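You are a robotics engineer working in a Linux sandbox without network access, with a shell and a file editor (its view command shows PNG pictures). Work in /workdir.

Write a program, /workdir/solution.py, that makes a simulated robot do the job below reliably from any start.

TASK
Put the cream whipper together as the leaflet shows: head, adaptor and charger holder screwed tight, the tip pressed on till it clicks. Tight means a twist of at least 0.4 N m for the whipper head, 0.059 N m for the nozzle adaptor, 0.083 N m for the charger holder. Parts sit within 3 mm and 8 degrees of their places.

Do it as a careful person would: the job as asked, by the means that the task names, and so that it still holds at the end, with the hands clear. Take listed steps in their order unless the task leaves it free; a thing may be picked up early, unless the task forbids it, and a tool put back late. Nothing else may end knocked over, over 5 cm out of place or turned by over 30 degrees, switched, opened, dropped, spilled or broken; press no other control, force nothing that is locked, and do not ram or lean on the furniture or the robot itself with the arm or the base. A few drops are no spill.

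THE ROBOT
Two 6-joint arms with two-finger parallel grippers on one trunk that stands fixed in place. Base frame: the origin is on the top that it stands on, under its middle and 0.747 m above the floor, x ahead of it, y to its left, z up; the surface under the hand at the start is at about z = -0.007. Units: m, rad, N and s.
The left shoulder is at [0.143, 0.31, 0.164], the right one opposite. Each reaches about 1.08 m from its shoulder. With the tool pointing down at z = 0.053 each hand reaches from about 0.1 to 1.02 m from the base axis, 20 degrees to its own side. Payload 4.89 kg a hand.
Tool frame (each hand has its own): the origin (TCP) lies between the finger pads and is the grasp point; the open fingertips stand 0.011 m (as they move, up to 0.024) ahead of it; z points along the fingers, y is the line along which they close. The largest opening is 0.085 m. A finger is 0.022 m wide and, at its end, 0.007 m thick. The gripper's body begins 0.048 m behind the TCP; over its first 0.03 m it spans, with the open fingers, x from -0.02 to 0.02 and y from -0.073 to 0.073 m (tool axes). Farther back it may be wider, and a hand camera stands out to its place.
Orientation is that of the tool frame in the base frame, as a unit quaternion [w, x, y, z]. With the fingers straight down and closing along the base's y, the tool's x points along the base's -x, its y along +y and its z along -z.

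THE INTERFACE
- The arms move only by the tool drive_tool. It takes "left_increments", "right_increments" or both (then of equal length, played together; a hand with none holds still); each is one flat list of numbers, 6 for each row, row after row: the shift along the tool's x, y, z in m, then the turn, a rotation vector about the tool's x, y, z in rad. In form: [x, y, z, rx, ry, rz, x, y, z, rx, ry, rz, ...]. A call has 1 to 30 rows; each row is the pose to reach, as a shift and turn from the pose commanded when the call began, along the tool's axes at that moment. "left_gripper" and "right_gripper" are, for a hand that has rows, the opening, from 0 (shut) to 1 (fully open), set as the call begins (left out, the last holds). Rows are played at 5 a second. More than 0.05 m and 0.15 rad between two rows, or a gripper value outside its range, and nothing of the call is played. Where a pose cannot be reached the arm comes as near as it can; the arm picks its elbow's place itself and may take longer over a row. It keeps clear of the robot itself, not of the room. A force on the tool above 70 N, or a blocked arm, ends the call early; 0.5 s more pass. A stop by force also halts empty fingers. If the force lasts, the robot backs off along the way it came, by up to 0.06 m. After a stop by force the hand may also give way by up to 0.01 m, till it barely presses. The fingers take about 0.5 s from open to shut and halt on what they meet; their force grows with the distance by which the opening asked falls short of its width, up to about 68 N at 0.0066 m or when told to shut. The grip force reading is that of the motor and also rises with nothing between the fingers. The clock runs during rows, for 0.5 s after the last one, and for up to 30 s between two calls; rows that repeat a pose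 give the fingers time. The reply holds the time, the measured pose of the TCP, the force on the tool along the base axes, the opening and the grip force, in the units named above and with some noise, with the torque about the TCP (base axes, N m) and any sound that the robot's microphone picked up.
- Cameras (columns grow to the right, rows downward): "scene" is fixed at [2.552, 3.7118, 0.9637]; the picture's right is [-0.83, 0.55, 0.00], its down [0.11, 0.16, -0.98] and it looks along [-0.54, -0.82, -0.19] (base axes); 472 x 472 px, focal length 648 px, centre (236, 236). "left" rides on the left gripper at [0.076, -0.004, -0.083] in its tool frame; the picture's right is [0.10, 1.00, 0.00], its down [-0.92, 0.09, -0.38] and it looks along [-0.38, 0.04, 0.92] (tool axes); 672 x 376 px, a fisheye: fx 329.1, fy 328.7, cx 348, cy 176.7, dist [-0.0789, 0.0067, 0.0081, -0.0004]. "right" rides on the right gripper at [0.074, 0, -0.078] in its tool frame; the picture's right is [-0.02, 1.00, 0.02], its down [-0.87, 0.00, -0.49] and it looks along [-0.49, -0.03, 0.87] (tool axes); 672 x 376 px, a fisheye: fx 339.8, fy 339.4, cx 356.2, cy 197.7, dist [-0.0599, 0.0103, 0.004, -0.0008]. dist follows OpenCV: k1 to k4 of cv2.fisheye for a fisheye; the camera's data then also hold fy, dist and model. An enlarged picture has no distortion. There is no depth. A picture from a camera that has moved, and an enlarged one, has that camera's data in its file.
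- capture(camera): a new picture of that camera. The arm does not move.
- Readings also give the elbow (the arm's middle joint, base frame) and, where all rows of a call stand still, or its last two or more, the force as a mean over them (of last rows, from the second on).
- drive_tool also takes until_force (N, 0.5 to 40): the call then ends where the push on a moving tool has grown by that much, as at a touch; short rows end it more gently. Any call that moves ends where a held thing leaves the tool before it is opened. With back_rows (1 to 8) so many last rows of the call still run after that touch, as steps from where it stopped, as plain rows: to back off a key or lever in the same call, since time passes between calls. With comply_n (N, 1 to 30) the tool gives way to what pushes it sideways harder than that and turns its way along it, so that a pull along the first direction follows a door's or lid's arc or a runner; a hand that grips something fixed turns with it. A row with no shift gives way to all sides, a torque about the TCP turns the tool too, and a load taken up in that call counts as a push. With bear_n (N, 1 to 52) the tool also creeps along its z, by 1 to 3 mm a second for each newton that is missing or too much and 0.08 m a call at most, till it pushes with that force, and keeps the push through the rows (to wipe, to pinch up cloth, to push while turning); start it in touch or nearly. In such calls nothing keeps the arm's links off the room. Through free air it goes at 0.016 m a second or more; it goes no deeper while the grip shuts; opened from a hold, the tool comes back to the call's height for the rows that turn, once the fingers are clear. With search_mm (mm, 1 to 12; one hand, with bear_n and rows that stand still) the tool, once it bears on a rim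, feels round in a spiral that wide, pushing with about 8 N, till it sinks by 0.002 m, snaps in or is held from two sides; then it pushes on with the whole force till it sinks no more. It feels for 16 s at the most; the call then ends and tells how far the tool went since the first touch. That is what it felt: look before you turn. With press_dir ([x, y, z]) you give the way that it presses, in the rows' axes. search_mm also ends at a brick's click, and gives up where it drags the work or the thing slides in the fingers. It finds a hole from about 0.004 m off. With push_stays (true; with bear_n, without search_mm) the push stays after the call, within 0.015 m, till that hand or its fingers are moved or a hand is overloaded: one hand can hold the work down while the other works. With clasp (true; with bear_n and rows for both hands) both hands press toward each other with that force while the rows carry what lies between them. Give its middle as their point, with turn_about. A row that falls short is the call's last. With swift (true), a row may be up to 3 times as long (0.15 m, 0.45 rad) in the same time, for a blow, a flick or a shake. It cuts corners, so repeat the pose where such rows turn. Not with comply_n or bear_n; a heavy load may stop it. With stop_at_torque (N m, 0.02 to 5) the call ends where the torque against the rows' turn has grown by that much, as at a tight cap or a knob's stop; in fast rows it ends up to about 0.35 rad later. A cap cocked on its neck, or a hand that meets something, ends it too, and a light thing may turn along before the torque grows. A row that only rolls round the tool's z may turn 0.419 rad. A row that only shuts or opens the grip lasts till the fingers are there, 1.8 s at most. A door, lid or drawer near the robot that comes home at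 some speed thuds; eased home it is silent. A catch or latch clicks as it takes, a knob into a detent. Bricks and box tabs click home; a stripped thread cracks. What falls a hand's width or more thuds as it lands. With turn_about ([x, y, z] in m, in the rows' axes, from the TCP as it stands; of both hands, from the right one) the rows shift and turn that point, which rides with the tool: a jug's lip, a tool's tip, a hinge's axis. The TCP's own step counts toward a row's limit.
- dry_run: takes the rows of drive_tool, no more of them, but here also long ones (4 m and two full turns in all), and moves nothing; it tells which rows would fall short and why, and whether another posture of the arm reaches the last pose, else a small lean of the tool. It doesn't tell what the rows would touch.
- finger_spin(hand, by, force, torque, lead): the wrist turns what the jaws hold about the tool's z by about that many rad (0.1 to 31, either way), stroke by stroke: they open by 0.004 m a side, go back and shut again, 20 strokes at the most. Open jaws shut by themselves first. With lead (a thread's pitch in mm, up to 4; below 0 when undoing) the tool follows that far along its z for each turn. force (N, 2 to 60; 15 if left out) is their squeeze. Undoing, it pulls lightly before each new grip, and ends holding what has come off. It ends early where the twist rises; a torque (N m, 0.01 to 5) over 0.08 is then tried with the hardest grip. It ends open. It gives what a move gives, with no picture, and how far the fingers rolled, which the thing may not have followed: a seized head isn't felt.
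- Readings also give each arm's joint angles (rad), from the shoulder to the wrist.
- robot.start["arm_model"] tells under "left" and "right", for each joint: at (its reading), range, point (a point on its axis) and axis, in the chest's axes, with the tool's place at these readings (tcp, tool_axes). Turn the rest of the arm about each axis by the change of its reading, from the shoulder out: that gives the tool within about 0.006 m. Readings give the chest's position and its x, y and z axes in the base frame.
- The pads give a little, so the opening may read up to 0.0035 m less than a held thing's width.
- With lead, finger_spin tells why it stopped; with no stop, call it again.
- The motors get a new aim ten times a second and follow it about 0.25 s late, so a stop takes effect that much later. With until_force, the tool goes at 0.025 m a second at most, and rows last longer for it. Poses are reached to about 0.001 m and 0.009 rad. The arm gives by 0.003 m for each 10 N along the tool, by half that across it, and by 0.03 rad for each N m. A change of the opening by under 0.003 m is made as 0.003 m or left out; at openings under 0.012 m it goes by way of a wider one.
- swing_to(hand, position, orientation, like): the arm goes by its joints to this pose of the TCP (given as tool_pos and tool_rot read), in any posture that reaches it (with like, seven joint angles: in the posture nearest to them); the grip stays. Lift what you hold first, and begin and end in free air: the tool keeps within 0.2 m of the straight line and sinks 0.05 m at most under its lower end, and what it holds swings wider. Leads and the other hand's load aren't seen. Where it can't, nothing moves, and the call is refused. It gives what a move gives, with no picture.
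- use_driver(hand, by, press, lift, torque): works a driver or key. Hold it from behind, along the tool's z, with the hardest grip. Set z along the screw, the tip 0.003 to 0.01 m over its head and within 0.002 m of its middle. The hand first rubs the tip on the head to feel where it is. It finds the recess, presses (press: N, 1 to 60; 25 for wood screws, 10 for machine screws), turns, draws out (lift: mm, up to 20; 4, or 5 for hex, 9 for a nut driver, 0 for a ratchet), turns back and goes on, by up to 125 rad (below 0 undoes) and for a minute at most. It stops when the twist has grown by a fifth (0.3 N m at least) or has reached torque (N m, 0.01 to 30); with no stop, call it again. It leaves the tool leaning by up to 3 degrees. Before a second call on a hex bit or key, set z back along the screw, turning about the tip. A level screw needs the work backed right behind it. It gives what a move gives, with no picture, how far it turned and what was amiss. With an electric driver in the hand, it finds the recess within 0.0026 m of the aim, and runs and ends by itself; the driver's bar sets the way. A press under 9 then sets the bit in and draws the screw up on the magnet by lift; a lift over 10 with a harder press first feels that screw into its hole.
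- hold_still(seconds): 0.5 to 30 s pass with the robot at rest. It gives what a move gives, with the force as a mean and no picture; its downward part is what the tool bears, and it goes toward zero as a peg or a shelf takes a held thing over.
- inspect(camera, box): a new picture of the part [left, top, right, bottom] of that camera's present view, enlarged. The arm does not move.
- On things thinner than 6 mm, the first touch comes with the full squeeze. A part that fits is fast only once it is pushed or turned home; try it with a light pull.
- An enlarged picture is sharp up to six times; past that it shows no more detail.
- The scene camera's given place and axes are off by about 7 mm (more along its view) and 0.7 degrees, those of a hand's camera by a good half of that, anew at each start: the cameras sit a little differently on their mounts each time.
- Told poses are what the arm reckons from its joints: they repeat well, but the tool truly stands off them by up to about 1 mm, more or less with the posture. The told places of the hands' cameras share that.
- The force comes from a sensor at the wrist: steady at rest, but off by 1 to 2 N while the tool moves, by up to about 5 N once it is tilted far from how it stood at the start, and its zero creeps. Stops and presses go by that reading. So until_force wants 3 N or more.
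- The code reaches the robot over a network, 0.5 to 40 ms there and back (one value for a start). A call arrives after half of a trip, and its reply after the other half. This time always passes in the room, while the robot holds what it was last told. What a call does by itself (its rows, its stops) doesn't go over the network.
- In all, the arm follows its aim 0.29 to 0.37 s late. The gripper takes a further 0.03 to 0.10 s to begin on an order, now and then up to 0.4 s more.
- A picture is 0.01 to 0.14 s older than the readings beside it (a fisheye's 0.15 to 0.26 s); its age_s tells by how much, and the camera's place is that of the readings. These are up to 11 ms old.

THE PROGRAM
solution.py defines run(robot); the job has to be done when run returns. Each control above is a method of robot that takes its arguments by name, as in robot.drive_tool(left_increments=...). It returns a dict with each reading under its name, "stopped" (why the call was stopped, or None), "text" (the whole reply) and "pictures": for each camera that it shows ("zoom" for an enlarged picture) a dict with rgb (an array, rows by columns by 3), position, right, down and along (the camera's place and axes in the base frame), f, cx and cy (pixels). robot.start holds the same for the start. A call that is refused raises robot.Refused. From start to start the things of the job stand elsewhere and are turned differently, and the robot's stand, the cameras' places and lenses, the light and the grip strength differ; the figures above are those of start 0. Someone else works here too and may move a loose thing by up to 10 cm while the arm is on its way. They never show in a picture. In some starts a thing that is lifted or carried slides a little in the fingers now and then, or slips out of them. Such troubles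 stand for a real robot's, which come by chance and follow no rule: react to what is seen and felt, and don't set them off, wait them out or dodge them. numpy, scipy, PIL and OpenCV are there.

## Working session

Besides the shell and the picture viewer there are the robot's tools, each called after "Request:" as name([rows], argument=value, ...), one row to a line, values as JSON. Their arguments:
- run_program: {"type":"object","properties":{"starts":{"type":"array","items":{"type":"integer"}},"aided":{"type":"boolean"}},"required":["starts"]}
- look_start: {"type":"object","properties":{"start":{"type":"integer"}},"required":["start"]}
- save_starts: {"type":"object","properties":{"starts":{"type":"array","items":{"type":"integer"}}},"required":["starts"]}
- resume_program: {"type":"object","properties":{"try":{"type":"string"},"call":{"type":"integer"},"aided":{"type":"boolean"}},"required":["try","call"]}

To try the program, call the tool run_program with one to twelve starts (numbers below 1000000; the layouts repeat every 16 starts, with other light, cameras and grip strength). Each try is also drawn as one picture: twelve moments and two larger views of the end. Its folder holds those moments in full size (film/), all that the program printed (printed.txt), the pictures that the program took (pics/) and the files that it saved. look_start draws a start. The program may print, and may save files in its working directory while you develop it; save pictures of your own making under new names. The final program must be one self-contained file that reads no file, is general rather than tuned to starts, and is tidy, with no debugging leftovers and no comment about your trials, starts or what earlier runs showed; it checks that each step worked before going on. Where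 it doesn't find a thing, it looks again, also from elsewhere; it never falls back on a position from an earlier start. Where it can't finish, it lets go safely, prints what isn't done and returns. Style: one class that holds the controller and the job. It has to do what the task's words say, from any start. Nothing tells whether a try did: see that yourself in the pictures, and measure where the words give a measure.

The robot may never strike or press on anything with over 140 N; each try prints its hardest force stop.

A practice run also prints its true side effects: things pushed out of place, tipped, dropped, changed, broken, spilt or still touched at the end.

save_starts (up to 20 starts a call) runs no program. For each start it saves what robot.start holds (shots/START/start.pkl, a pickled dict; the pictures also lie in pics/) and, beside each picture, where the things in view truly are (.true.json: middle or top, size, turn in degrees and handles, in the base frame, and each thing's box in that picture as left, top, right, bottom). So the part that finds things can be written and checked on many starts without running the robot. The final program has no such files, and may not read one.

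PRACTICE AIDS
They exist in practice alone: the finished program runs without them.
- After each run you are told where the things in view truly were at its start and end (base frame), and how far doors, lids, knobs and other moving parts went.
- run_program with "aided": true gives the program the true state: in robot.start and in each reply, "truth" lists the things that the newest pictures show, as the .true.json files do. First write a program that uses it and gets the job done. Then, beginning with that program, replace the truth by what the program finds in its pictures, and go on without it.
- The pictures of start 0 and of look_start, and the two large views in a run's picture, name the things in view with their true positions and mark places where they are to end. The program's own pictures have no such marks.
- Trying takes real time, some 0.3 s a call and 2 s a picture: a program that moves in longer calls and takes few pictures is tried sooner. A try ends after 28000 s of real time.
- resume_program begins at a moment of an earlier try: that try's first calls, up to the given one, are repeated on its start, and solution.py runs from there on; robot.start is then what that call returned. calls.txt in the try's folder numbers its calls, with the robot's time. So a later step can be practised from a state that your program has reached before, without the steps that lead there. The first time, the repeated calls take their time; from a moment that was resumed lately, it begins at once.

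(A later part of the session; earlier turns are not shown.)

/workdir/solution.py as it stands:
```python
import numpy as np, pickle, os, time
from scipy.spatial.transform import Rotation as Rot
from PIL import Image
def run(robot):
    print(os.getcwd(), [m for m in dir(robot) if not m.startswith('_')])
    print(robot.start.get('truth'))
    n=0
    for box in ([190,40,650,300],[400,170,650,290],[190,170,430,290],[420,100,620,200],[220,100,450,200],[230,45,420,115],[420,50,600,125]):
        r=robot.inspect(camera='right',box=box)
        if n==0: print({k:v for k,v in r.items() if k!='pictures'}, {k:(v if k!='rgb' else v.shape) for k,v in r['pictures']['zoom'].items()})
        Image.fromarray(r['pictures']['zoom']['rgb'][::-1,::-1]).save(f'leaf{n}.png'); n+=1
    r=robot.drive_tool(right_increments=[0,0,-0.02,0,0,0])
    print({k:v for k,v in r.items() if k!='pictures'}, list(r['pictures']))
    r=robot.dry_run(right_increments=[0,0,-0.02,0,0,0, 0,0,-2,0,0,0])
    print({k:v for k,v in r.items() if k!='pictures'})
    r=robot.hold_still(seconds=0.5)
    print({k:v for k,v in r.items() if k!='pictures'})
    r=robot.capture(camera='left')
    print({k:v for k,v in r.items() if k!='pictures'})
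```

```bash
cd /workdir && cat > dbg/truth.py <<'EOF'
import json,pickle,glob
def truth(s):
    seen={}
    for f in glob.glob(f'/workdir/shots/{s}/pics/*.true.json'):
        for t in json.load(open(f))['things']: seen[t['name']]=t
    return seen
def start(s): return pickle.load(open(f'/workdir/shots/{s}/start.pkl','rb'))
EOF
cd dbg; python3 -c "
from truth import *
for s in [0,16,32,12,28,44,50012,8,24,1000]:
    d=start(s)
    print('=====',s,d['left_tool_pos'],d['right_tool_pos'],d['pictures']['scene']['position'],d.get('head pan, tilt'))
    for n,t in truth(s).items(): print('  %-18s'%n,t['centre'],t['size'],t['yaw'],t['tilt'],t['foot_top_z'])
"
```

```text
===== 0 [0.4007, 0.5086, 0.3189] [0.3836, 0.0633, 0.3142] [2.552  3.7118 0.9637] None
  whipper bottle     [0.237, 0.254, 0.055] [0.058, 0.058, 0.123] 110.0 0 [-0.007, 0.117]
  head gasket        [0.381, 0.367, -0.002] [0.044, 0.044, 0.009] 44.0 0 [-0.007, 0.003]
  valve piston       [0.094, 0.23, 0.004] [0.012, 0.012, 0.022] -58.0 0 [-0.007, 0.015]
  gas charger        [0.301, 0.168, 0.024] [0.017, 0.017, 0.061] -29.0 0 [-0.007, 0.055]
  whipper head       [0.528, 0.337, 0.013] [0.055, 0.079, 0.04] 60.0 0 [-0.007, 0.033]
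  nozzle adaptor     [0.35, 0.117, 0.003] [0.019, 0.019, 0.038] -27.0 90 [-0.007, 0.013]
  charger holder     [0.402, 0.275, 0.006] [0.025, 0.025, 0.072] -10.0 90 [-0.007, 0.018]
  piping tip         [0.024, 0.121, 0.001] [0.016, 0.016, 0.04] -152.0 89 [-0.007, 0.009]
  leaflet            [0.508, -0.038, 0.13] [0.432, 0.198, 0.273] -145.0 0 [-0.007, 0.266]
  grey drying board  [0.143, 0.122, 0.001] [0.142, 0.057, 0.015] -111.0 0 [-0.007, 0.009]
===== 16 [0.3673, 0.5333, 0.3807] [0.3838, 0.06, 0.3627] [1.6526 4.2143 0.6637] None
  whipper bottle     [0.237, 0.254, 0.055] [0.058, 0.058, 0.123] 110.0 0 [-0.007, 0.117]
  head gasket        [0.381, 0.367, -0.002] [0.044, 0.044, 0.009] 44.0 0 [-0.007, 0.003]
  valve piston       [0.094, 0.23, 0.004] [0.012, 0.012, 0.022] -58.0 0 [-0.007, 0.015]
  gas charger        [0.301, 0.168, 0.024] [0.017, 0.017, 0.061] -29.0 0 [-0.007, 0.055]
  whipper head       [0.528, 0.337, 0.013] [0.055, 0.079, 0.04] 60.0 0 [-0.007, 0.033]
  nozzle adaptor     [0.35, 0.117, 0.003] [0.019, 0.019, 0.038] -27.0 90 [-0.007, 0.013]
  charger holder     [0.402, 0.275, 0.006] [0.025, 0.025, 0.072] -10.0 90 [-0.007, 0.018]
  piping tip         [0.024, 0.121, 0.001] [0.016, 0.016, 0.04] -152.0 89 [-0.007, 0.009]
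  leaflet            [0.508, -0.038, 0.13] [0.432, 0.198, 0.273] -145.0 0 [-0.007, 0.266]
  grey drying board  [0.143, 0.122, 0.001] [0.142, 0.057, 0.015] -111.0 0 [-0.007, 0.009]
===== 32 [0.4213, 0.4353, 0.3436] [0.3878, 0.0228, 0.3284] [2.1299 3.7723 0.6885] None
  whipper bottle     [0.237, 0.254, 0.055] [0.058, 0.058, 0.123] 110.0 0 [-0.007, 0.117]
  head gasket        [0.381, 0.367, -0.002] [0.044, 0.044, 0.009] 44.0 0 [-0.007, 0.003]
  valve piston       [0.094, 0.23, 0.004] [0.012, 0.012, 0.022] -58.0 0 [-0.007, 0.015]
  gas charger        [0.301, 0.168, 0.024] [0.017, 0.017, 0.061] -29.0 0 [-0.007, 0.055]
  whipper head       [0.528, 0.337, 0.013] [0.055, 0.079, 0.04] 60.0 0 [-0.007, 0.033]
  nozzle adaptor     [0.35, 0.117, 0.003] [0.019, 0.019, 0.038] -27.0 90 [-0.007, 0.013]
  charger holder     [0.402, 0.275, 0.006] [0.025, 0.025, 0.072] -10.0 90 [-0.007, 0.018]
  piping tip         [0.024, 0.121, 0.001] [0.016, 0.016, 0.04] -152.0 89 [-0.007, 0.009]
  leaflet            [0.508, -0.038, 0.13] [0.432, 0.198, 0.273] -145.0 0 [-0.007, 0.266]
  grey drying board  [0.143, 0.122, 0.001] [0.142, 0.057, 0.015] -111.0 0 [-0.007, 0.009]
===== 12 [0.5619, -0.0068, 0.3215] [0.4505, -0.5311, 0.2941] [-0.103  -0.0146  0.8306] [-0.251, 1.201]
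  whipper bottle     [0.195, -0.038, 0.054] [0.059, 0.059, 0.125] 43.0 0 [-0.008, 0.117]
  head gasket        [0.066, -0.265, -0.004] [0.045, 0.045, 0.01] -152.0 0 [-0.008, 0.001]
  valve piston       [0.294, -0.141, 0.003] [0.012, 0.012, 0.022] -95.0 0 [-0.008, 0.014]
  gas charger        [0.135, -0.296, 0.0] [0.017, 0.017, 0.062] 154.0 90 [-0.011, 0.011]
  whipper head       [0.231, -0.122, 0.012] [0.056, 0.08, 0.04] 124.0 0 [-0.008, 0.032]
  nozzle adaptor     [0.372, -0.181, 0.001] [0.02, 0.02, 0.039] -72.0 90 [-0.008, 0.011]
  charger holder     [0.195, -0.212, 0.004] [0.025, 0.025, 0.073] -73.0 90 [-0.008, 0.017]
  piping tip         [0.334, -0.202, 0.0] [0.016, 0.016, 0.04] 141.0 89 [-0.009, 0.008]
  leaflet            [0.473, 0.029, 0.117] [0.396, 0.181, 0.25] -32.0 0 [-0.008, 0.241]
  grey drying board  [0.407, -0.31, -0.001] [0.144, 0.058, 0.015] -57.0 0 [-0.008, 0.007]
===== 28 [0.3881, -0.0152, 0.3631] [0.4337, -0.5478, 0.3739] [-0.1108 -0.0445  0.8364] [-0.735, 1.107]
  whipper bottle     [0.195, -0.038, 0.054] [0.059, 0.059, 0.125] 43.0 0 [-0.008, 0.117]
  head gasket        [0.066, -0.265, -0.004] [0.045, 0.045, 0.01] -152.0 0 [-0.008, 0.001]
  valve piston       [0.294, -0.141, 0.003] [0.012, 0.012, 0.022] -95.0 0 [-0.008, 0.014]
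  gas charger        [0.104, -0.3, 0.0] [0.017, 0.017, 0.062] -6.0 90 [-0.011, 0.011]
  whipper head       [0.231, -0.122, 0.012] [0.056, 0.08, 0.04] 124.0 0 [-0.008, 0.032]
  nozzle adaptor     [0.372, -0.181, 0.001] [0.02, 0.02, 0.039] -72.0 90 [-0.008, 0.011]
  charger holder     [0.195, -0.212, 0.004] [0.025, 0.025, 0.073] -73.0 90 [-0.008, 0.017]
  piping tip         [0.334, -0.202, 0.0] [0.016, 0.016, 0.04] 141.0 89 [-0.009, 0.008]
  leaflet            [0.473, 0.029, 0.117] [0.396, 0.181, 0.25] -32.0 0 [-0.008, 0.241]
  grey drying board  [0.407, -0.31, -0.001] [0.144, 0.058, 0.015] -57.0 0 [-0.008, 0.007]
===== 44 [0.3858, -0.0506, 0.3673] [0.4367, -0.5983, 0.3069] [-3.9734  0.3241  1.0486] None
  whipper bottle     [0.195, -0.038, 0.054] [0.059, 0.059, 0.125] 43.0 0 [-0.008, 0.117]
  head gasket        [0.066, -0.265, -0.004] [0.045, 0.045, 0.01] -152.0 0 [-0.008, 0.001]
  valve piston       [0.294, -0.141, 0.003] [0.012, 0.012, 0.022] -95.0 0 [-0.008, 0.014]
  gas charger        [0.108, -0.306, 0.0] [0.017, 0.017, 0.062] 166.0 90 [-0.012, 0.012]
  whipper head       [0.231, -0.122, 0.012] [0.056, 0.08, 0.04] 124.0 0 [-0.008, 0.032]
  nozzle adaptor     [0.372, -0.181, 0.001] [0.02, 0.02, 0.039] -72.0 90 [-0.008, 0.011]
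  charger holder     [0.195, -0.212, 0.004] [0.025, 0.025, 0.073] -73.0 90 [-0.008, 0.017]
  piping tip         [0.334, -0.202, 0.0] [0.016, 0.016, 0.04] 141.0 89 [-0.009, 0.008]
  leaflet            [0.473, 0.029, 0.117] [0.396, 0.181, 0.25] -32.0 0 [-0.008, 0.241]
  grey drying board  [0.407, -0.31, -0.001] [0.144, 0.058, 0.015] -57.0 0 [-0.008, 0.007]
===== 50012 [0.561, 0.0251, 0.3584] [0.5079, -0.5759, 0.3791] [-3.9566  0.3569  1.1186] None
  whipper bottle     [0.195, -0.038, 0.054] [0.059, 0.059, 0.125] 43.0 0 [-0.008, 0.117]
  head gasket        [0.066, -0.265, -0.004] [0.045, 0.045, 0.01] -152.0 0 [-0.008, 0.001]
  valve piston       [0.294, -0.141, 0.003] [0.012, 0.012, 0.022] -95.0 0 [-0.008, 0.014]
  gas charger        [0.131, -0.292, 0.0] [0.017, 0.017, 0.062] 153.0 90 [-0.012, 0.012]
  whipper head       [0.231, -0.122, 0.012] [0.056, 0.08, 0.04] 124.0 0 [-0.008, 0.032]
  nozzle adaptor     [0.372, -0.181, 0.001] [0.02, 0.02, 0.039] -72.0 90 [-0.008, 0.011]
  charger holder     [0.195, -0.212, 0.004] [0.025, 0.025, 0.073] -73.0 90 [-0.008, 0.017]
  piping tip         [0.334, -0.202, 0.0] [0.016, 0.016, 0.04] 141.0 89 [-0.009, 0.008]
  leaflet            [0.473, 0.029, 0.117] [0.396, 0.181, 0.25] -32.0 0 [-0.008, 0.241]
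===== 8 [0.4083, 0.5039, 0.3341] [0.5601, 0.0151, 0.3245] [-0.099   0.0195  0.8344] [0.309, 1.136]
  whipper bottle     [0.396, 0.245, 0.061] [0.061, 0.061, 0.13] 3.0 0 [-0.004, 0.126]
  head gasket        [0.269, 0.161, 0.001] [0.047, 0.047, 0.01] 62.0 0 [-0.004, 0.006]
  valve piston       [0.428, 0.169, 0.008] [0.012, 0.012, 0.023] 143.0 0 [-0.004, 0.019]
  gas charger        [0.316, 0.138, 0.028] [0.018, 0.018, 0.065] 84.0 0 [-0.004, 0.061]
  whipper head       [0.153, 0.007, 0.017] [0.058, 0.083, 0.042] -73.0 0 [-0.004, 0.038]
  nozzle adaptor     [0.352, 0.158, 0.006] [0.02, 0.02, 0.04] 72.0 90 [-0.004, 0.016]
  charger holder     [0.065, 0.104, 0.009] [0.026, 0.026, 0.076] 92.0 90 [-0.004, 0.023]
  piping tip         [0.181, 0.204, 0.004] [0.017, 0.017, 0.042] -178.0 89 [-0.004, 0.013]
  leaflet            [0.607, 0.249, 0.122] [0.4, 0.183, 0.253] -84.0 0 [-0.004, 0.249]
  grey drying board  [0.34, -0.039, 0.004] [0.15, 0.06, 0.016] -133.0 180 [-0.004, 0.012]
===== 24 [0.5333, 0.584, 0.3117] [0.4746, 0.0057, 0.2889] [-1.6308  3.8502  1.4288] None
  whipper bottle     [0.396, 0.245, 0.061] [0.061, 0.061, 0.13] 3.0 0 [-0.004, 0.126]
  head gasket        [0.269, 0.161, 0.001] [0.047, 0.047, 0.01] 62.0 0 [-0.004, 0.006]
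  valve piston       [0.428, 0.169, 0.008] [0.012, 0.012, 0.023] 143.0 0 [-0.004, 0.019]
  gas charger        [0.316, 0.138, 0.028] [0.018, 0.018, 0.065] 84.0 0 [-0.004, 0.061]
  whipper head       [0.153, 0.007, 0.017] [0.058, 0.083, 0.042] -73.0 0 [-0.004, 0.038]
  nozzle adaptor     [0.352, 0.158, 0.006] [0.02, 0.02, 0.04] 72.0 90 [-0.004, 0.016]
  piping tip         [0.181, 0.204, 0.004] [0.017, 0.017, 0.042] -178.0 89 [-0.004, 0.013]
  grey drying board  [0.34, -0.039, 0.004] [0.15, 0.06, 0.016] -133.0 180 [-0.004, 0.012]
  leaflet            [0.607, 0.249, 0.122] [0.4, 0.183, 0.253] -84.0 0 [-0.004, 0.249]
===== 1000 [0.3873, 0.5537, 0.3174] [0.3878, 0.0231, 0.3414] [-0.0975  0.0163  0.835 ] [0.255, 1.127]
  whipper bottle     [0.396, 0.245, 0.061] [0.061, 0.061, 0.13] 3.0 0 [-0.004, 0.126]
  head gasket        [0.269, 0.161, 0.001] [0.047, 0.047, 0.01] 62.0 0 [-0.004, 0.006]
  valve piston       [0.428, 0.169, 0.008] [0.012, 0.012, 0.023] 143.0 0 [-0.004, 0.019]
  gas charger        [0.316, 0.138, 0.028] [0.018, 0.018, 0.065] 84.0 0 [-0.004, 0.061]
  whipper head       [0.153, 0.007, 0.017] [0.058, 0.083, 0.042] -73.0 0 [-0.004, 0.038]
  nozzle adaptor     [0.352, 0.158, 0.006] [0.02, 0.02, 0.04] 72.0 90 [-0.004, 0.016]
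  charger holder     [0.065, 0.104, 0.009] [0.026, 0.026, 0.076] 92.0 90 [-0.004, 0.023]
  piping tip         [0.181, 0.204, 0.004] [0.017, 0.017, 0.042] -178.0 89 [-0.004, 0.013]
  grey drying board  [0.34, -0.039, 0.004] [0.15, 0.06, 0.016] -133.0 180 [-0.004, 0.012]
  leaflet            [0.607, 0.249, 0.122] [0.4, 0.183, 0.253] -84.0 0 [-0.004, 0.249]
```

```bash
mkdir -p /workdir/dev && cd /workdir/dev && cat > base.py <<'EOF'
import numpy as np, pickle, os, time, cv2
from scipy.spatial.transform import Rotation as Rot
np.set_printoptions(precision=4,suppress=True,linewidth=160)
UP=np.array([0,0,1.])
def unit(v): v=np.asarray(v,float); return v/np.linalg.norm(v)
def pose(p,R):
    T=np.eye(4); T[:3,:3]=R; T[:3,3]=p; return T
def frame(z,x):
    z=unit(z); x=np.asarray(x,float); x=unit(x-z*(x@z)); return np.column_stack([x,np.cross(z,x),z])
def hd(a): return np.array([np.cos(a),np.sin(a),0])
def down(p,a): return pose(p,frame(-UP,hd(a)))
def project(pic,P):
    R=np.array([pic['right'],pic['down'],pic['along']]); c=(np.asarray(P,float)-pic['position'])@R.T
    if 'dist' in pic:
        r=np.hypot(c[...,0],c[...,1])+1e-12; th=np.arctan2(r,c[...,2]); k=pic['dist']
        d=th*(1+k[0]*th**2+k[1]*th**4+k[2]*th**6+k[3]*th**8)/r
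    else: d=1/c[...,2]
    return np.stack([pic['cx']+pic['f']*c[...,0]*d,pic['cy']+pic.get('fy',pic['f'])*c[...,1]*d],-1)
def fk(hand,q):
    m=np.array([1,-1 if hand=='left' else 1,1.])
    f=hd(q[0]); s=hd(q[0]+np.pi/2); b=np.array([.06,-.42,.164])
    e=b+.425*(np.sin(q[1])*f+np.cos(q[1])*UP)+.007*s
    a=q[1]+q[3]; w1=e+.392*(np.sin(a)*f+np.cos(a)*UP); ph=a-q[4]
    w=np.cos(ph)*f-np.sin(ph)*UP; d=-np.cos(ph)*UP-np.sin(ph)*f
    z=np.sin(q[5])*d+np.cos(q[5])*s; c=w1+.127*s+.1*w
    x=-w*np.cos(q[6])+np.cross(z,-w)*np.sin(q[6])
    return pose((c+.242*z)*m,frame(z*m,x*m))
class Dev:
    def __init__(s,robot):
        s.robot=robot; s.r=dict(robot.start); s.n=0; s.log=[]; s.truth={}; s.cam={}; s.lens={}
        s.note(robot.start)
        for h in ('left','right'):
            p=robot.start['pictures'].get(h) or robot.capture(camera=h)['pictures'][h]
            s.cam[h]=np.linalg.inv(s.T(h))@pose(p['position'],np.column_stack([p['right'],p['down'],p['along']]))
            s.lens[h]={k:p[k] for k in ('f','fy','cx','cy','dist')}
    def note(s,r):
        s.r.update(r)
        for t in r.get('truth') or []: s.truth[t['name'].split()[-1]]=t
        return r
    def T(s,h):
        w,x,y,z=s.r[h+'_tool_rot']; return pose(s.r[h+'_tool_pos'],Rot.from_quat([x,y,z,w]).as_matrix())
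    def call(s,name,**k): return s.note(getattr(s.robot,name)(**k))
    def show(s,h,tag=''):
        r=s.r
        extra=[l for l in r['text'].split('\n') if not l.startswith(('left_','right_','time_s','chest','head pan','left joints','right joints'))]
        print(tag,'t',r['time_s'],r[h+'_tool_pos'],'F',r[h+'_force'],'M',r[h+'_ft_torque'],'w',r[h+'_grip_width'],r[h+'_finger_force'],'q6',r[h+'_joint angles'][6],'stop',r['stopped'],extra)
    def move(s,h,G,step=.04,astep=.13,grip=None,**k):
        for _ in range(4):
            D=np.linalg.inv(s.T(h))@G; v=np.r_[D[:3,3],Rot.from_matrix(D[:3,:3]).as_rotvec()]
            n=int(max(1,np.ceil(np.linalg.norm(v[:3])/step),np.ceil(np.linalg.norm(v[3:])/astep)))
            rows=np.outer(np.arange(1,min(n,30)+1)/n,v)
            if grip is not None: k[h+'_gripper']=min(1,grip/.085)
            r=s.call('drive_tool',**{h+'_increments':rows.ravel().tolist()},**k)
            if n<=30 or r['stopped']: break
        if r['stopped'] or np.linalg.norm(s.T(h)[:3,3]-G[:3,3])>.003: s.show(h,'MOVE?')
        return r
    def shift(s,h,d,**k):
        G=s.T(h); G[:3,3]+=d; return s.move(h,G,**k)
    def roll(s,h,a,step=.4,**k):
        n=int(np.ceil(abs(a)/step)); rows=np.outer(np.arange(1,n+1)/n,[0,0,0,0,0,a])
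        return s.call('drive_tool',**{h+'_increments':rows.ravel().tolist()},**k)
    def grip(s,h,w): return s.call('drive_tool',**{h+'_increments':[0]*6,h+'_gripper':min(1,w/.085)})
    def view(s,h):
        C=s.T(h)@s.cam[h]; return dict(s.lens[h],position=C[:3,3],right=C[:3,0],down=C[:3,1],along=C[:3,2])
    def keep(s,h,p,tag):
        p=dict(p,hand=h,tag=tag,state={k:v for k,v in s.r.items() if k not in('pictures','text','truth')},truth=dict(s.truth))
        pickle.dump(p,open(f'p{s.n:03d}_{tag}.pkl','wb')); s.n+=1; return p
    def snap(s,h,tag=''): return s.keep(h,s.call('capture',camera=h)['pictures'][h],tag)
    def zoom(s,h,P,rad,tag=''):
        v=s.view(h); u=project(v,P); r=v['f']*rad/np.linalg.norm(P-v['position'])
        box=[int(max(0,u[0]-r)),int(max(0,u[1]-r)),int(min(672,u[0]+r)),int(min(376,u[1]+r))]
        return s.keep(h,s.call('inspect',camera=h,box=box)['pictures']['zoom'],tag)
    def aim(s,h,P,az,el,dist,flip=False):
        d=-(hd(az)*np.cos(el)+UP*np.sin(el)); right=np.cross(d,-hd(az)*np.sin(el)+UP*np.cos(el))*(-1 if flip else 1)
        return pose(P-d*dist,frame(d,right))@np.linalg.inv(s.cam[h])
    def at(s,n): return np.array(s.truth[n]['centre'],float)
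EOF
cat > e1.py <<'EOF'
def run(robot):
    d=Dev(robot); h='right'
    d.move('left',down([.35,.6,.4],np.pi))
    for n,rad,z in (('adaptor',.028,.04),('holder',.05,.04),('piston',.018,.05),('head',.055,.07),('tip',.028,.04),('charger',.04,.10),('gasket',.032,.09),('bottle',.08,.17)):
        P=d.at(n)
        a=np.pi if n in('adaptor','holder') else -np.pi*.6
        G=down([P[0],P[1],.2],a); d.move(h,G)
        G=down(np.r_[P[:2],z],a); d.move(h,G); d.call('hold_still',seconds=.5)
        d.zoom(h,P,rad,n); d.show(h,n)
        print(np.linalg.inv(fk(h,d.r[h+'_joint angles']))@d.T(h))
        G=down(np.r_[P[:2],z]-hd(a)*.06,a); d.move(h,G); d.call('hold_still',seconds=.5)
        d.zoom(h,P,rad,n)
        d.shift(h,[0,0,.2-z])
    d.move(h,down([.35,-.1,.3],np.pi))
    d.move('left',down([.38,.2,.25],np.pi))
    P=np.array([.38,.2,.33])
    d.move(h,down([.38,-.15,.35],-np.pi/2))
    d.move(h,d.aim(h,P,-np.pi/2,0.,.35,True)); d.call('hold_still',seconds=.5)
    d.snap(h,'hand'); d.zoom(h,P,.14,'hand')
    for a in (np.pi/2,-np.pi):
        d.roll('left',a); d.zoom(h,P,.14,'hand')
    d.grip('left',0); d.zoom(h,P,.14,'hand')
    d.grip('left',.03); d.zoom(h,P,.14,'hand')
    d.move('left',down([.35,.5,.4],np.pi))
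    d.move(h,down([.38,-.15,.35],-np.pi/2))
    d.move(h,down([.38,-.05,.35],-np.pi/4))
    d.move(h,d.aim(h,np.array([0,0,.1]),-.5,.5,.5,True)); d.call('hold_still',seconds=.5)
    d.snap(h,'mast')
    d.snap('scene','scene')
EOF
cat > mk.sh <<'EOF'
#!/bin/bash
cd /workdir/dev; cat "$@" > ../solution.py
EOF
chmod +x mk.sh; ./mk.sh base.py e1.py
cat > mont.py <<'EOF'
import sys,pickle,glob,cv2,numpy as np
def mont(ims,cols,out,w=None,labels=None):
    if w: ims=[cv2.resize(i,(w,int(i.shape[0]*w/i.shape[1])),interpolation=cv2.INTER_AREA) for i in ims]
    H=max(i.shape[0] for i in ims); W=max(i.shape[1] for i in ims)
    rows=(len(ims)+cols-1)//cols; M=np.zeros((rows*H,cols*W,3),np.uint8)
    for k,i in enumerate(ims):
        i=np.ascontiguousarray(i)
        if labels: cv2.putText(i,labels[k],(3,14),0,.5,(255,255,0),1)
        M[k//cols*H:k//cols*H+i.shape[0],k%cols*W:k%cols*W+i.shape[1]]=i
    cv2.imwrite(out,M[:,:,::-1])
def load(f): return pickle.load(open(f,'rb'))['rgb'] if f.endswith('pkl') else cv2.imread(f)[:,:,::-1]
if __name__=='__main__':
    fs=sys.argv[3:]
    mont([load(f) for f in fs],int(sys.argv[1]),'/workdir/dbg/a.png',int(sys.argv[2]),[f.split('/')[-1] for f in fs])
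EOF
```

```text
(no output)
```

Request:
run_program(starts=[1], aided=true)

```text
start 1: the program ran to its end; ended at 87 s after 87 calls; force stops 0; side effects: none; picture: runs/004_start1/film.png
truly, at the start (base frame, m): whipper bottle middle [0.195, 0.161, 0.063], turned 116.0 degrees; head gasket middle [0.233, 0.067, 0.002], turned -128.0 degrees; valve piston middle [0.311, 0.137, 0.009], turned -35.0 degrees; gas charger middle [0.202, 0.001, 0.03], turned 1.0 degrees; whipper head middle [0.356, 0.236, 0.019], turned 43.0 degrees; nozzle adaptor middle [0.471, 0.062, 0.008], turned 171.0 degrees; charger holder middle [0.459, 0.143, 0.011], turned -126.0 degrees; piping tip middle [0.246, -0.069, 0.006], turned 174.0 degrees; leaflet middle [0.646, 0.035, 0.126], turned -94.0 degrees; grey drying board middle [0.357, -0.152, 0.005], turned -72.0 degrees
truly, at the end (base frame, m): whipper bottle middle [0.195, 0.161, 0.063], turned 117.0 degrees; head gasket middle [0.233, 0.067, 0.002], turned -128.0 degrees; valve piston middle [0.311, 0.137, 0.009], turned -35.0 degrees; gas charger middle [0.19, 0.05, 0.006], turned 14.0 degrees; whipper head middle [0.356, 0.236, 0.019], turned 43.0 degrees; nozzle adaptor middle [0.471, 0.062, 0.008], turned 171.0 degrees; charger holder middle [0.459, 0.143, 0.011], turned -126.0 degrees; piping tip middle [0.246, -0.069, 0.006], turned 174.0 degrees; grey drying board middle [0.357, -0.152, 0.005], turned -72.0 degrees
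, 0.2363, 0.0706] F [0.6, -0.3, 0.2] M [0.04, 0.09, 0.0] w 0.0851 0.1 q6 -0.302 stop None ['2.60 times; it has an f, cx and cy of its own']
[[ 1.      0.0022  0.0003  0.    ]
 [-0.0022  1.      0.0017  0.0003]
 [-0.0003 -0.0017  1.      0.0008]
 [ 0.      0.      0.      1.    ]]
tip t 36.3 [0.2457, -0.0686, 0.0405] F [-0.2, 0.3, 0.0] M [-0.02, -0.04, 0.02] w 0.0851 0.1 q6 -0.513 stop None ['4.96 times; it has an f, cx and cy of its own']
[[ 1.     -0.0008  0.0026  0.0002]
 [ 0.0008  1.      0.002   0.0002]
 [-0.0026 -0.002   1.      0.0008]
 [ 0.      0.      0.      1.    ]]
charger t 43.2 [0.1903, 0.05, 0.1003] F [0.3, -0.6, 0.2] M [0.07, 0.03, 0.01] w 0.0851 0.1 q6 -0.232 stop None ['4.88 times; it has an f, cx and cy of its own']
[[ 1.     -0.0008  0.0008 -0.0001]
 [ 0.0008  1.     -0.0007 -0.0004]
 [-0.0008  0.0007  1.     -0.0005]
 [ 0.      0.      0.      1.    ]]
gasket t 49.7 [0.233, 0.067, 0.0897] F [0.1, -0.3, 0.2] M [0.05, 0.0, 0.01] w 0.0851 0.1 q6 -0.286 stop None ['5.98 times; it has an f, cx and cy of its own']
[[ 1.      0.0004  0.0011  0.0001]
 [-0.0004  1.      0.0001 -0.0004]
 [-0.0011 -0.0001  1.      0.0006]
 [ 0.      0.      0.      1.    ]]
MOVE? t 53.9 [0.2086, 0.1518, 0.1999] F [0.3, -0.5, -0.3] M [0.08, 0.04, 0.01] w 0.0851 0.0 q6 -0.166 stop None ['right hand out of reach, approached as far as the arm can: row 2 (row 2: the arm would meet the other arm; short by 0.017 m and 0.0 rad)']
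MOVE? t 54.7 [0.2083, 0.1529, 0.198] F [0.5, -1.0, -0.3] M [0.13, 0.07, 0.02] w 0.0851 0.0 q6 -0.166 stop None ['right hand out of reach, approached as far as the arm can: row 1 (row 1: the arm would meet the other arm; short by 0.031 m and 0.0 rad)']
bottle t 55.7 [0.2083, 0.1528, 0.1979] F [0.4, -1.0, -0.4] M [0.13, 0.05, 0.01] w 0.0851 0.0 q6 -0.166 stop None ['2.68 times; it has an f, cx and cy of its own']
[[ 1.      0.0012 -0.0015 -0.0001]
 [-0.0012  1.     -0.0012  0.0007]
 [ 0.0015  0.0012  1.     -0.0004]
 [ 0.      0.      0.      1.    ]]
MOVE? t 56.5 [0.2083, 0.1528, 0.1979] F [0.6, -1.2, -0.3] M [0.17, 0.07, 0.02] w 0.0851 0.1 q6 -0.166 stop None ['right hand out of reach, approached as far as the arm can: row 1 (row 1: the arm would meet the other arm; short by 0.036 m and 0.0 rad)']
MOVE? t 58.4 [0.2083, 0.1528, 0.1979] F [0.5, -1.1, -0.4] M [0.16, 0.05, 0.01] w 0.0851 0.2 q6 -0.166 stop None ['right hand out of reach, approached as far as the arm can: row 1 (row 1: the arm would meet the other arm; short by 0.03 m and 0.0 rad)']
```

```bash
cd /workdir && ls runs/004_start1/*.pkl | tr '\n' ' '; python3 dev/mont.py 4 500 $(ls runs/004_start1/p0*.pkl | head -16); cp dbg/a.png dbg/b.png;  python3 dev/mont.py 4 500 $(ls runs/004_start1/p0*.pkl | tail -n +17)
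```

```text
runs/004_start1/p000_adaptor.pkl runs/004_start1/p001_adaptor.pkl runs/004_start1/p002_holder.pkl runs/004_start1/p003_holder.pkl runs/004_start1/p004_piston.pkl runs/004_start1/p005_piston.pkl runs/004_start1/p006_head.pkl runs/004_start1/p007_head.pkl runs/004_start1/p008_tip.pkl runs/004_start1/p009_tip.pkl runs/004_start1/p010_charger.pkl runs/004_start1/p011_charger.pkl runs/004_start1/p012_gasket.pkl runs/004_start1/p013_gasket.pkl runs/004_start1/p014_bottle.pkl runs/004_start1/p015_bottle.pkl runs/004_start1/p016_hand.pkl runs/004_start1/p017_hand.pkl runs/004_start1/p018_hand.pkl runs/004_start1/p019_hand.pkl runs/004_start1/p020_hand.pkl runs/004_start1/p021_hand.pkl runs/004_start1/p022_mast.pkl runs/004_start1/p023_scene.pkl 
```

View /workdir/dbg/b.png

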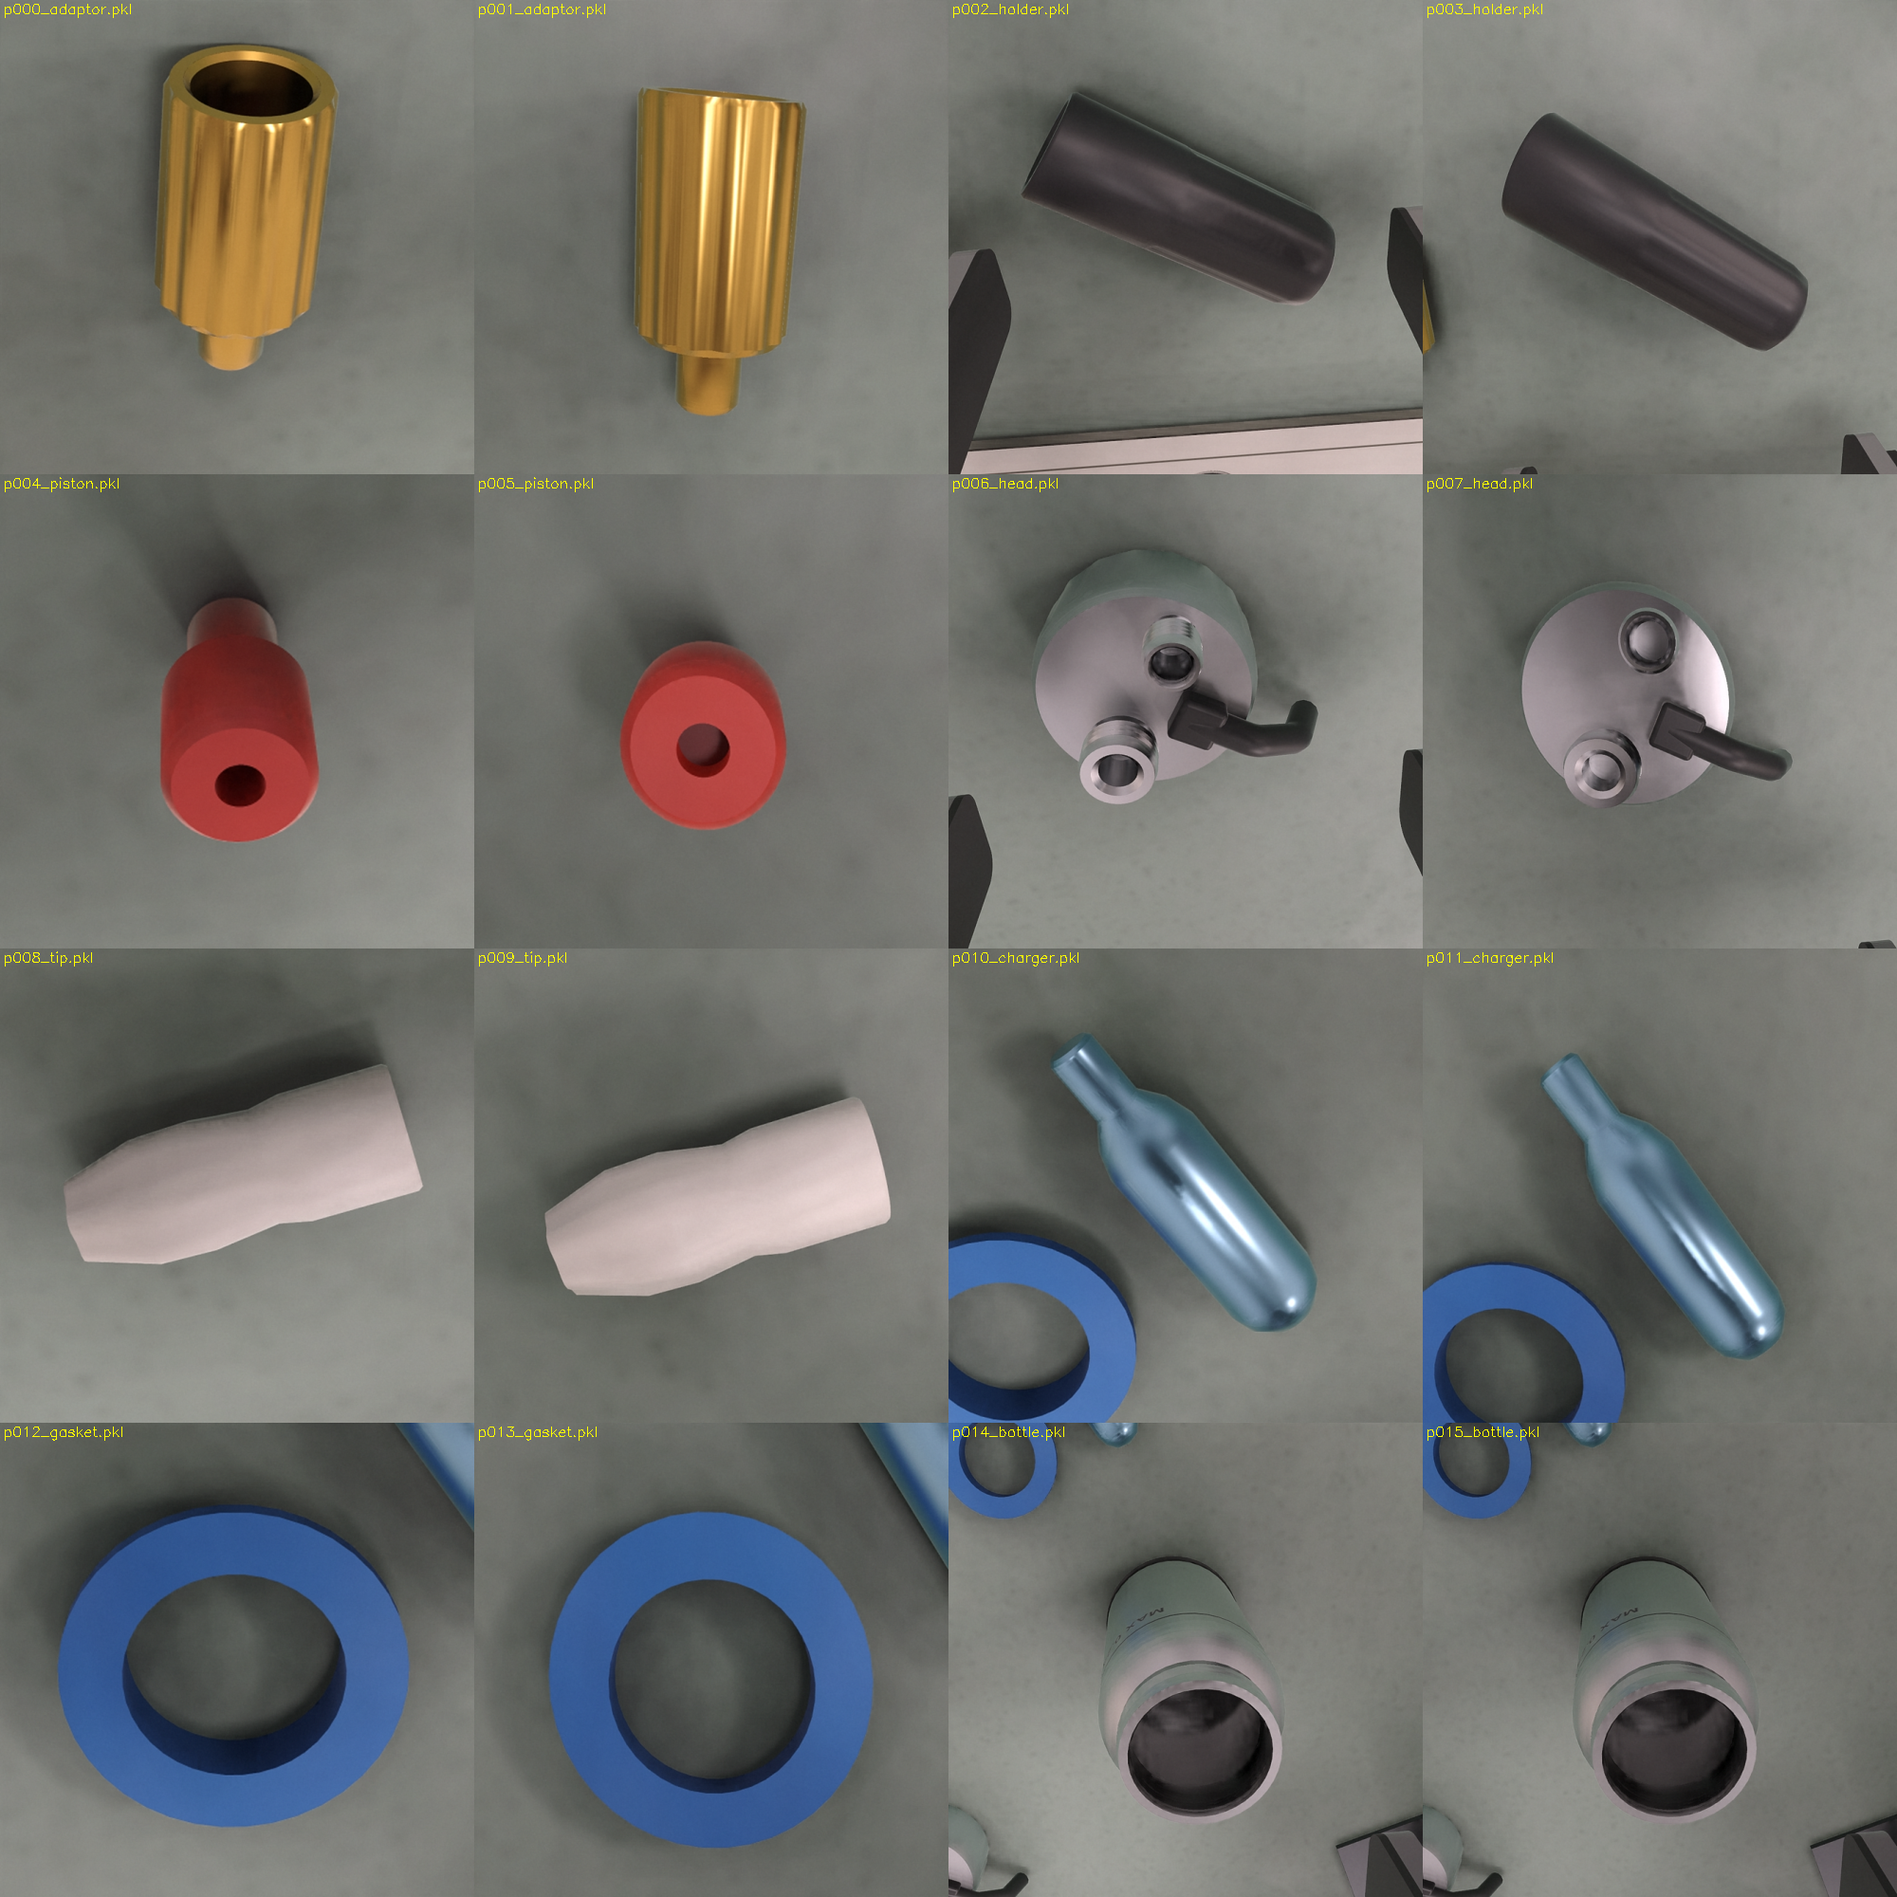

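View /workdir/dbg/a.png

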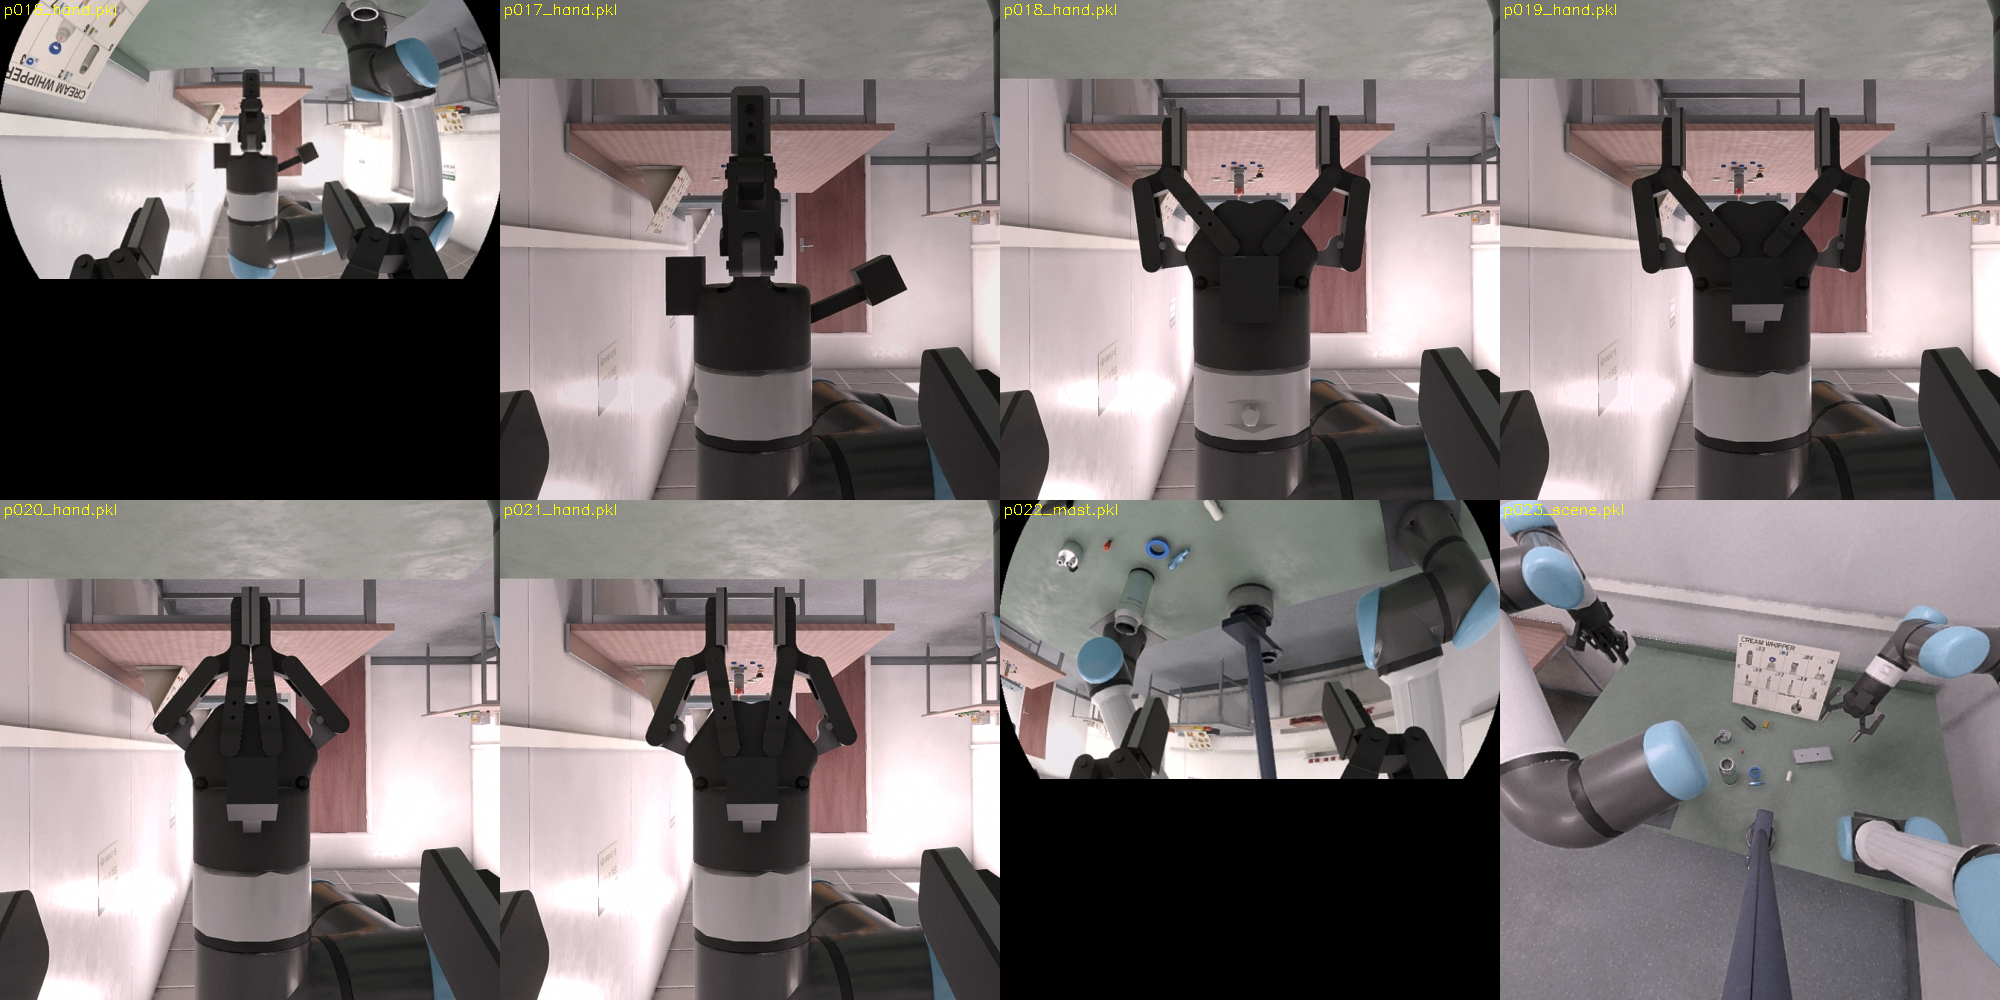

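```bash
cd /workdir/dev && cat > e2.py <<'EOF'
def run(robot):
    d=Dev(robot)
    def goj(h,q):
        q0=np.array(d.r[h+'_joint angles']); q=np.array(q,float)
        Ts=[fk(h,q0+(q-q0)*t) for t in np.linspace(0,1,200)]
        out=[]; last=Ts[0]
        for T in Ts[1:]:
            D=np.linalg.inv(last)@T
            if np.linalg.norm(D[:3,3])>.038 or Rot.from_matrix(D[:3,:3]).magnitude()>.11: out.append(T); last=T
        out.append(Ts[-1])
        while out:
            B=np.linalg.inv(d.T(h)); rows=[]
            for T in out[:20]:
                D=B@T; rows+=list(D[:3,3])+list(Rot.from_matrix(D[:3,:3]).as_rotvec())
            r=d.call('drive_tool',**{h+'_increments':[float(x) for x in rows]}); out=out[20:]
            if 'reach' in r['text'] or r['stopped']: d.show(h,'goj')
    def ik(h,T):
        m=np.array([1,-1 if h=='left' else 1,1.]); z=T[:3,2]*m; x=T[:3,0]*m
        c=T[:3,3]*m-.242*z-np.array([.06,-.42,.164])
        q0=np.arctan2(c[1],c[0])-np.arcsin(.134/np.hypot(*c[:2])); f=hd(q0); s=hd(q0+np.pi/2)
        q5=np.arccos(z@s); ph=np.arctan2(-z@f,-z[2]); w=np.cos(ph)*f-np.sin(ph)*UP
        p=c-.1*w; a,b=p@f,p[2]; L=np.hypot(a,b)
        q3=np.arccos((L*L-.425**2-.392**2)/(2*.425*.392)); q1=np.arctan2(a,b)-np.arctan2(.392*np.sin(q3),.425+.392*np.cos(q3))
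        return [q0,q1,0,q3,q1+q3-ph,q5,np.arctan2(x@np.cross(z,-w),x@-w)]
    for h in('left','right'):
        G=d.T(h); G[2,3]=.40; d.move(h,G)
    sg={'left':1,'right':-1}
    park={h:ik(h,down([.38,sg[h]*.40,.40],np.pi)) for h in sg}
    for h in sg: goj(h,park[h])
    for h in sg:
        g=sg[h]
        for x,y,a in ((.38,.40,180),(.38,.40,270),(.38,.40,-10),(.42,.12,-50),(.42,.12,180),(.25,.0,150),(.25,.0,60),(.2,-.05,60),(.2,-.05,-20),(.2,-.05,240)):
            q=ik(h,down([x,g*y,.36],g*np.radians(a))); print(h,x,y,a,np.array(q))
            q[6]=np.clip(q[6],-2.95,2.95)
            goj(h,q); d.call('hold_still',seconds=.5); d.snap(h,'survey')
            if (x,a)==(.25,60):
                T=d.T(h)
                for yy in(-1,1): d.zoom(h,(T@[0,yy*.046,-.005,1])[:3],.028,'finger')
                d.zoom(h,(T@[0,0,-.005,1])[:3],.06,'fingers')
                d.grip(h,0); d.call('hold_still',seconds=.5); d.zoom(h,(T@[0,0,.006,1])[:3],.028,'shut'); d.grip(h,.085)
        goj(h,park[h])
EOF
./mk.sh base.py e2.py
```

```text
(no output)
```

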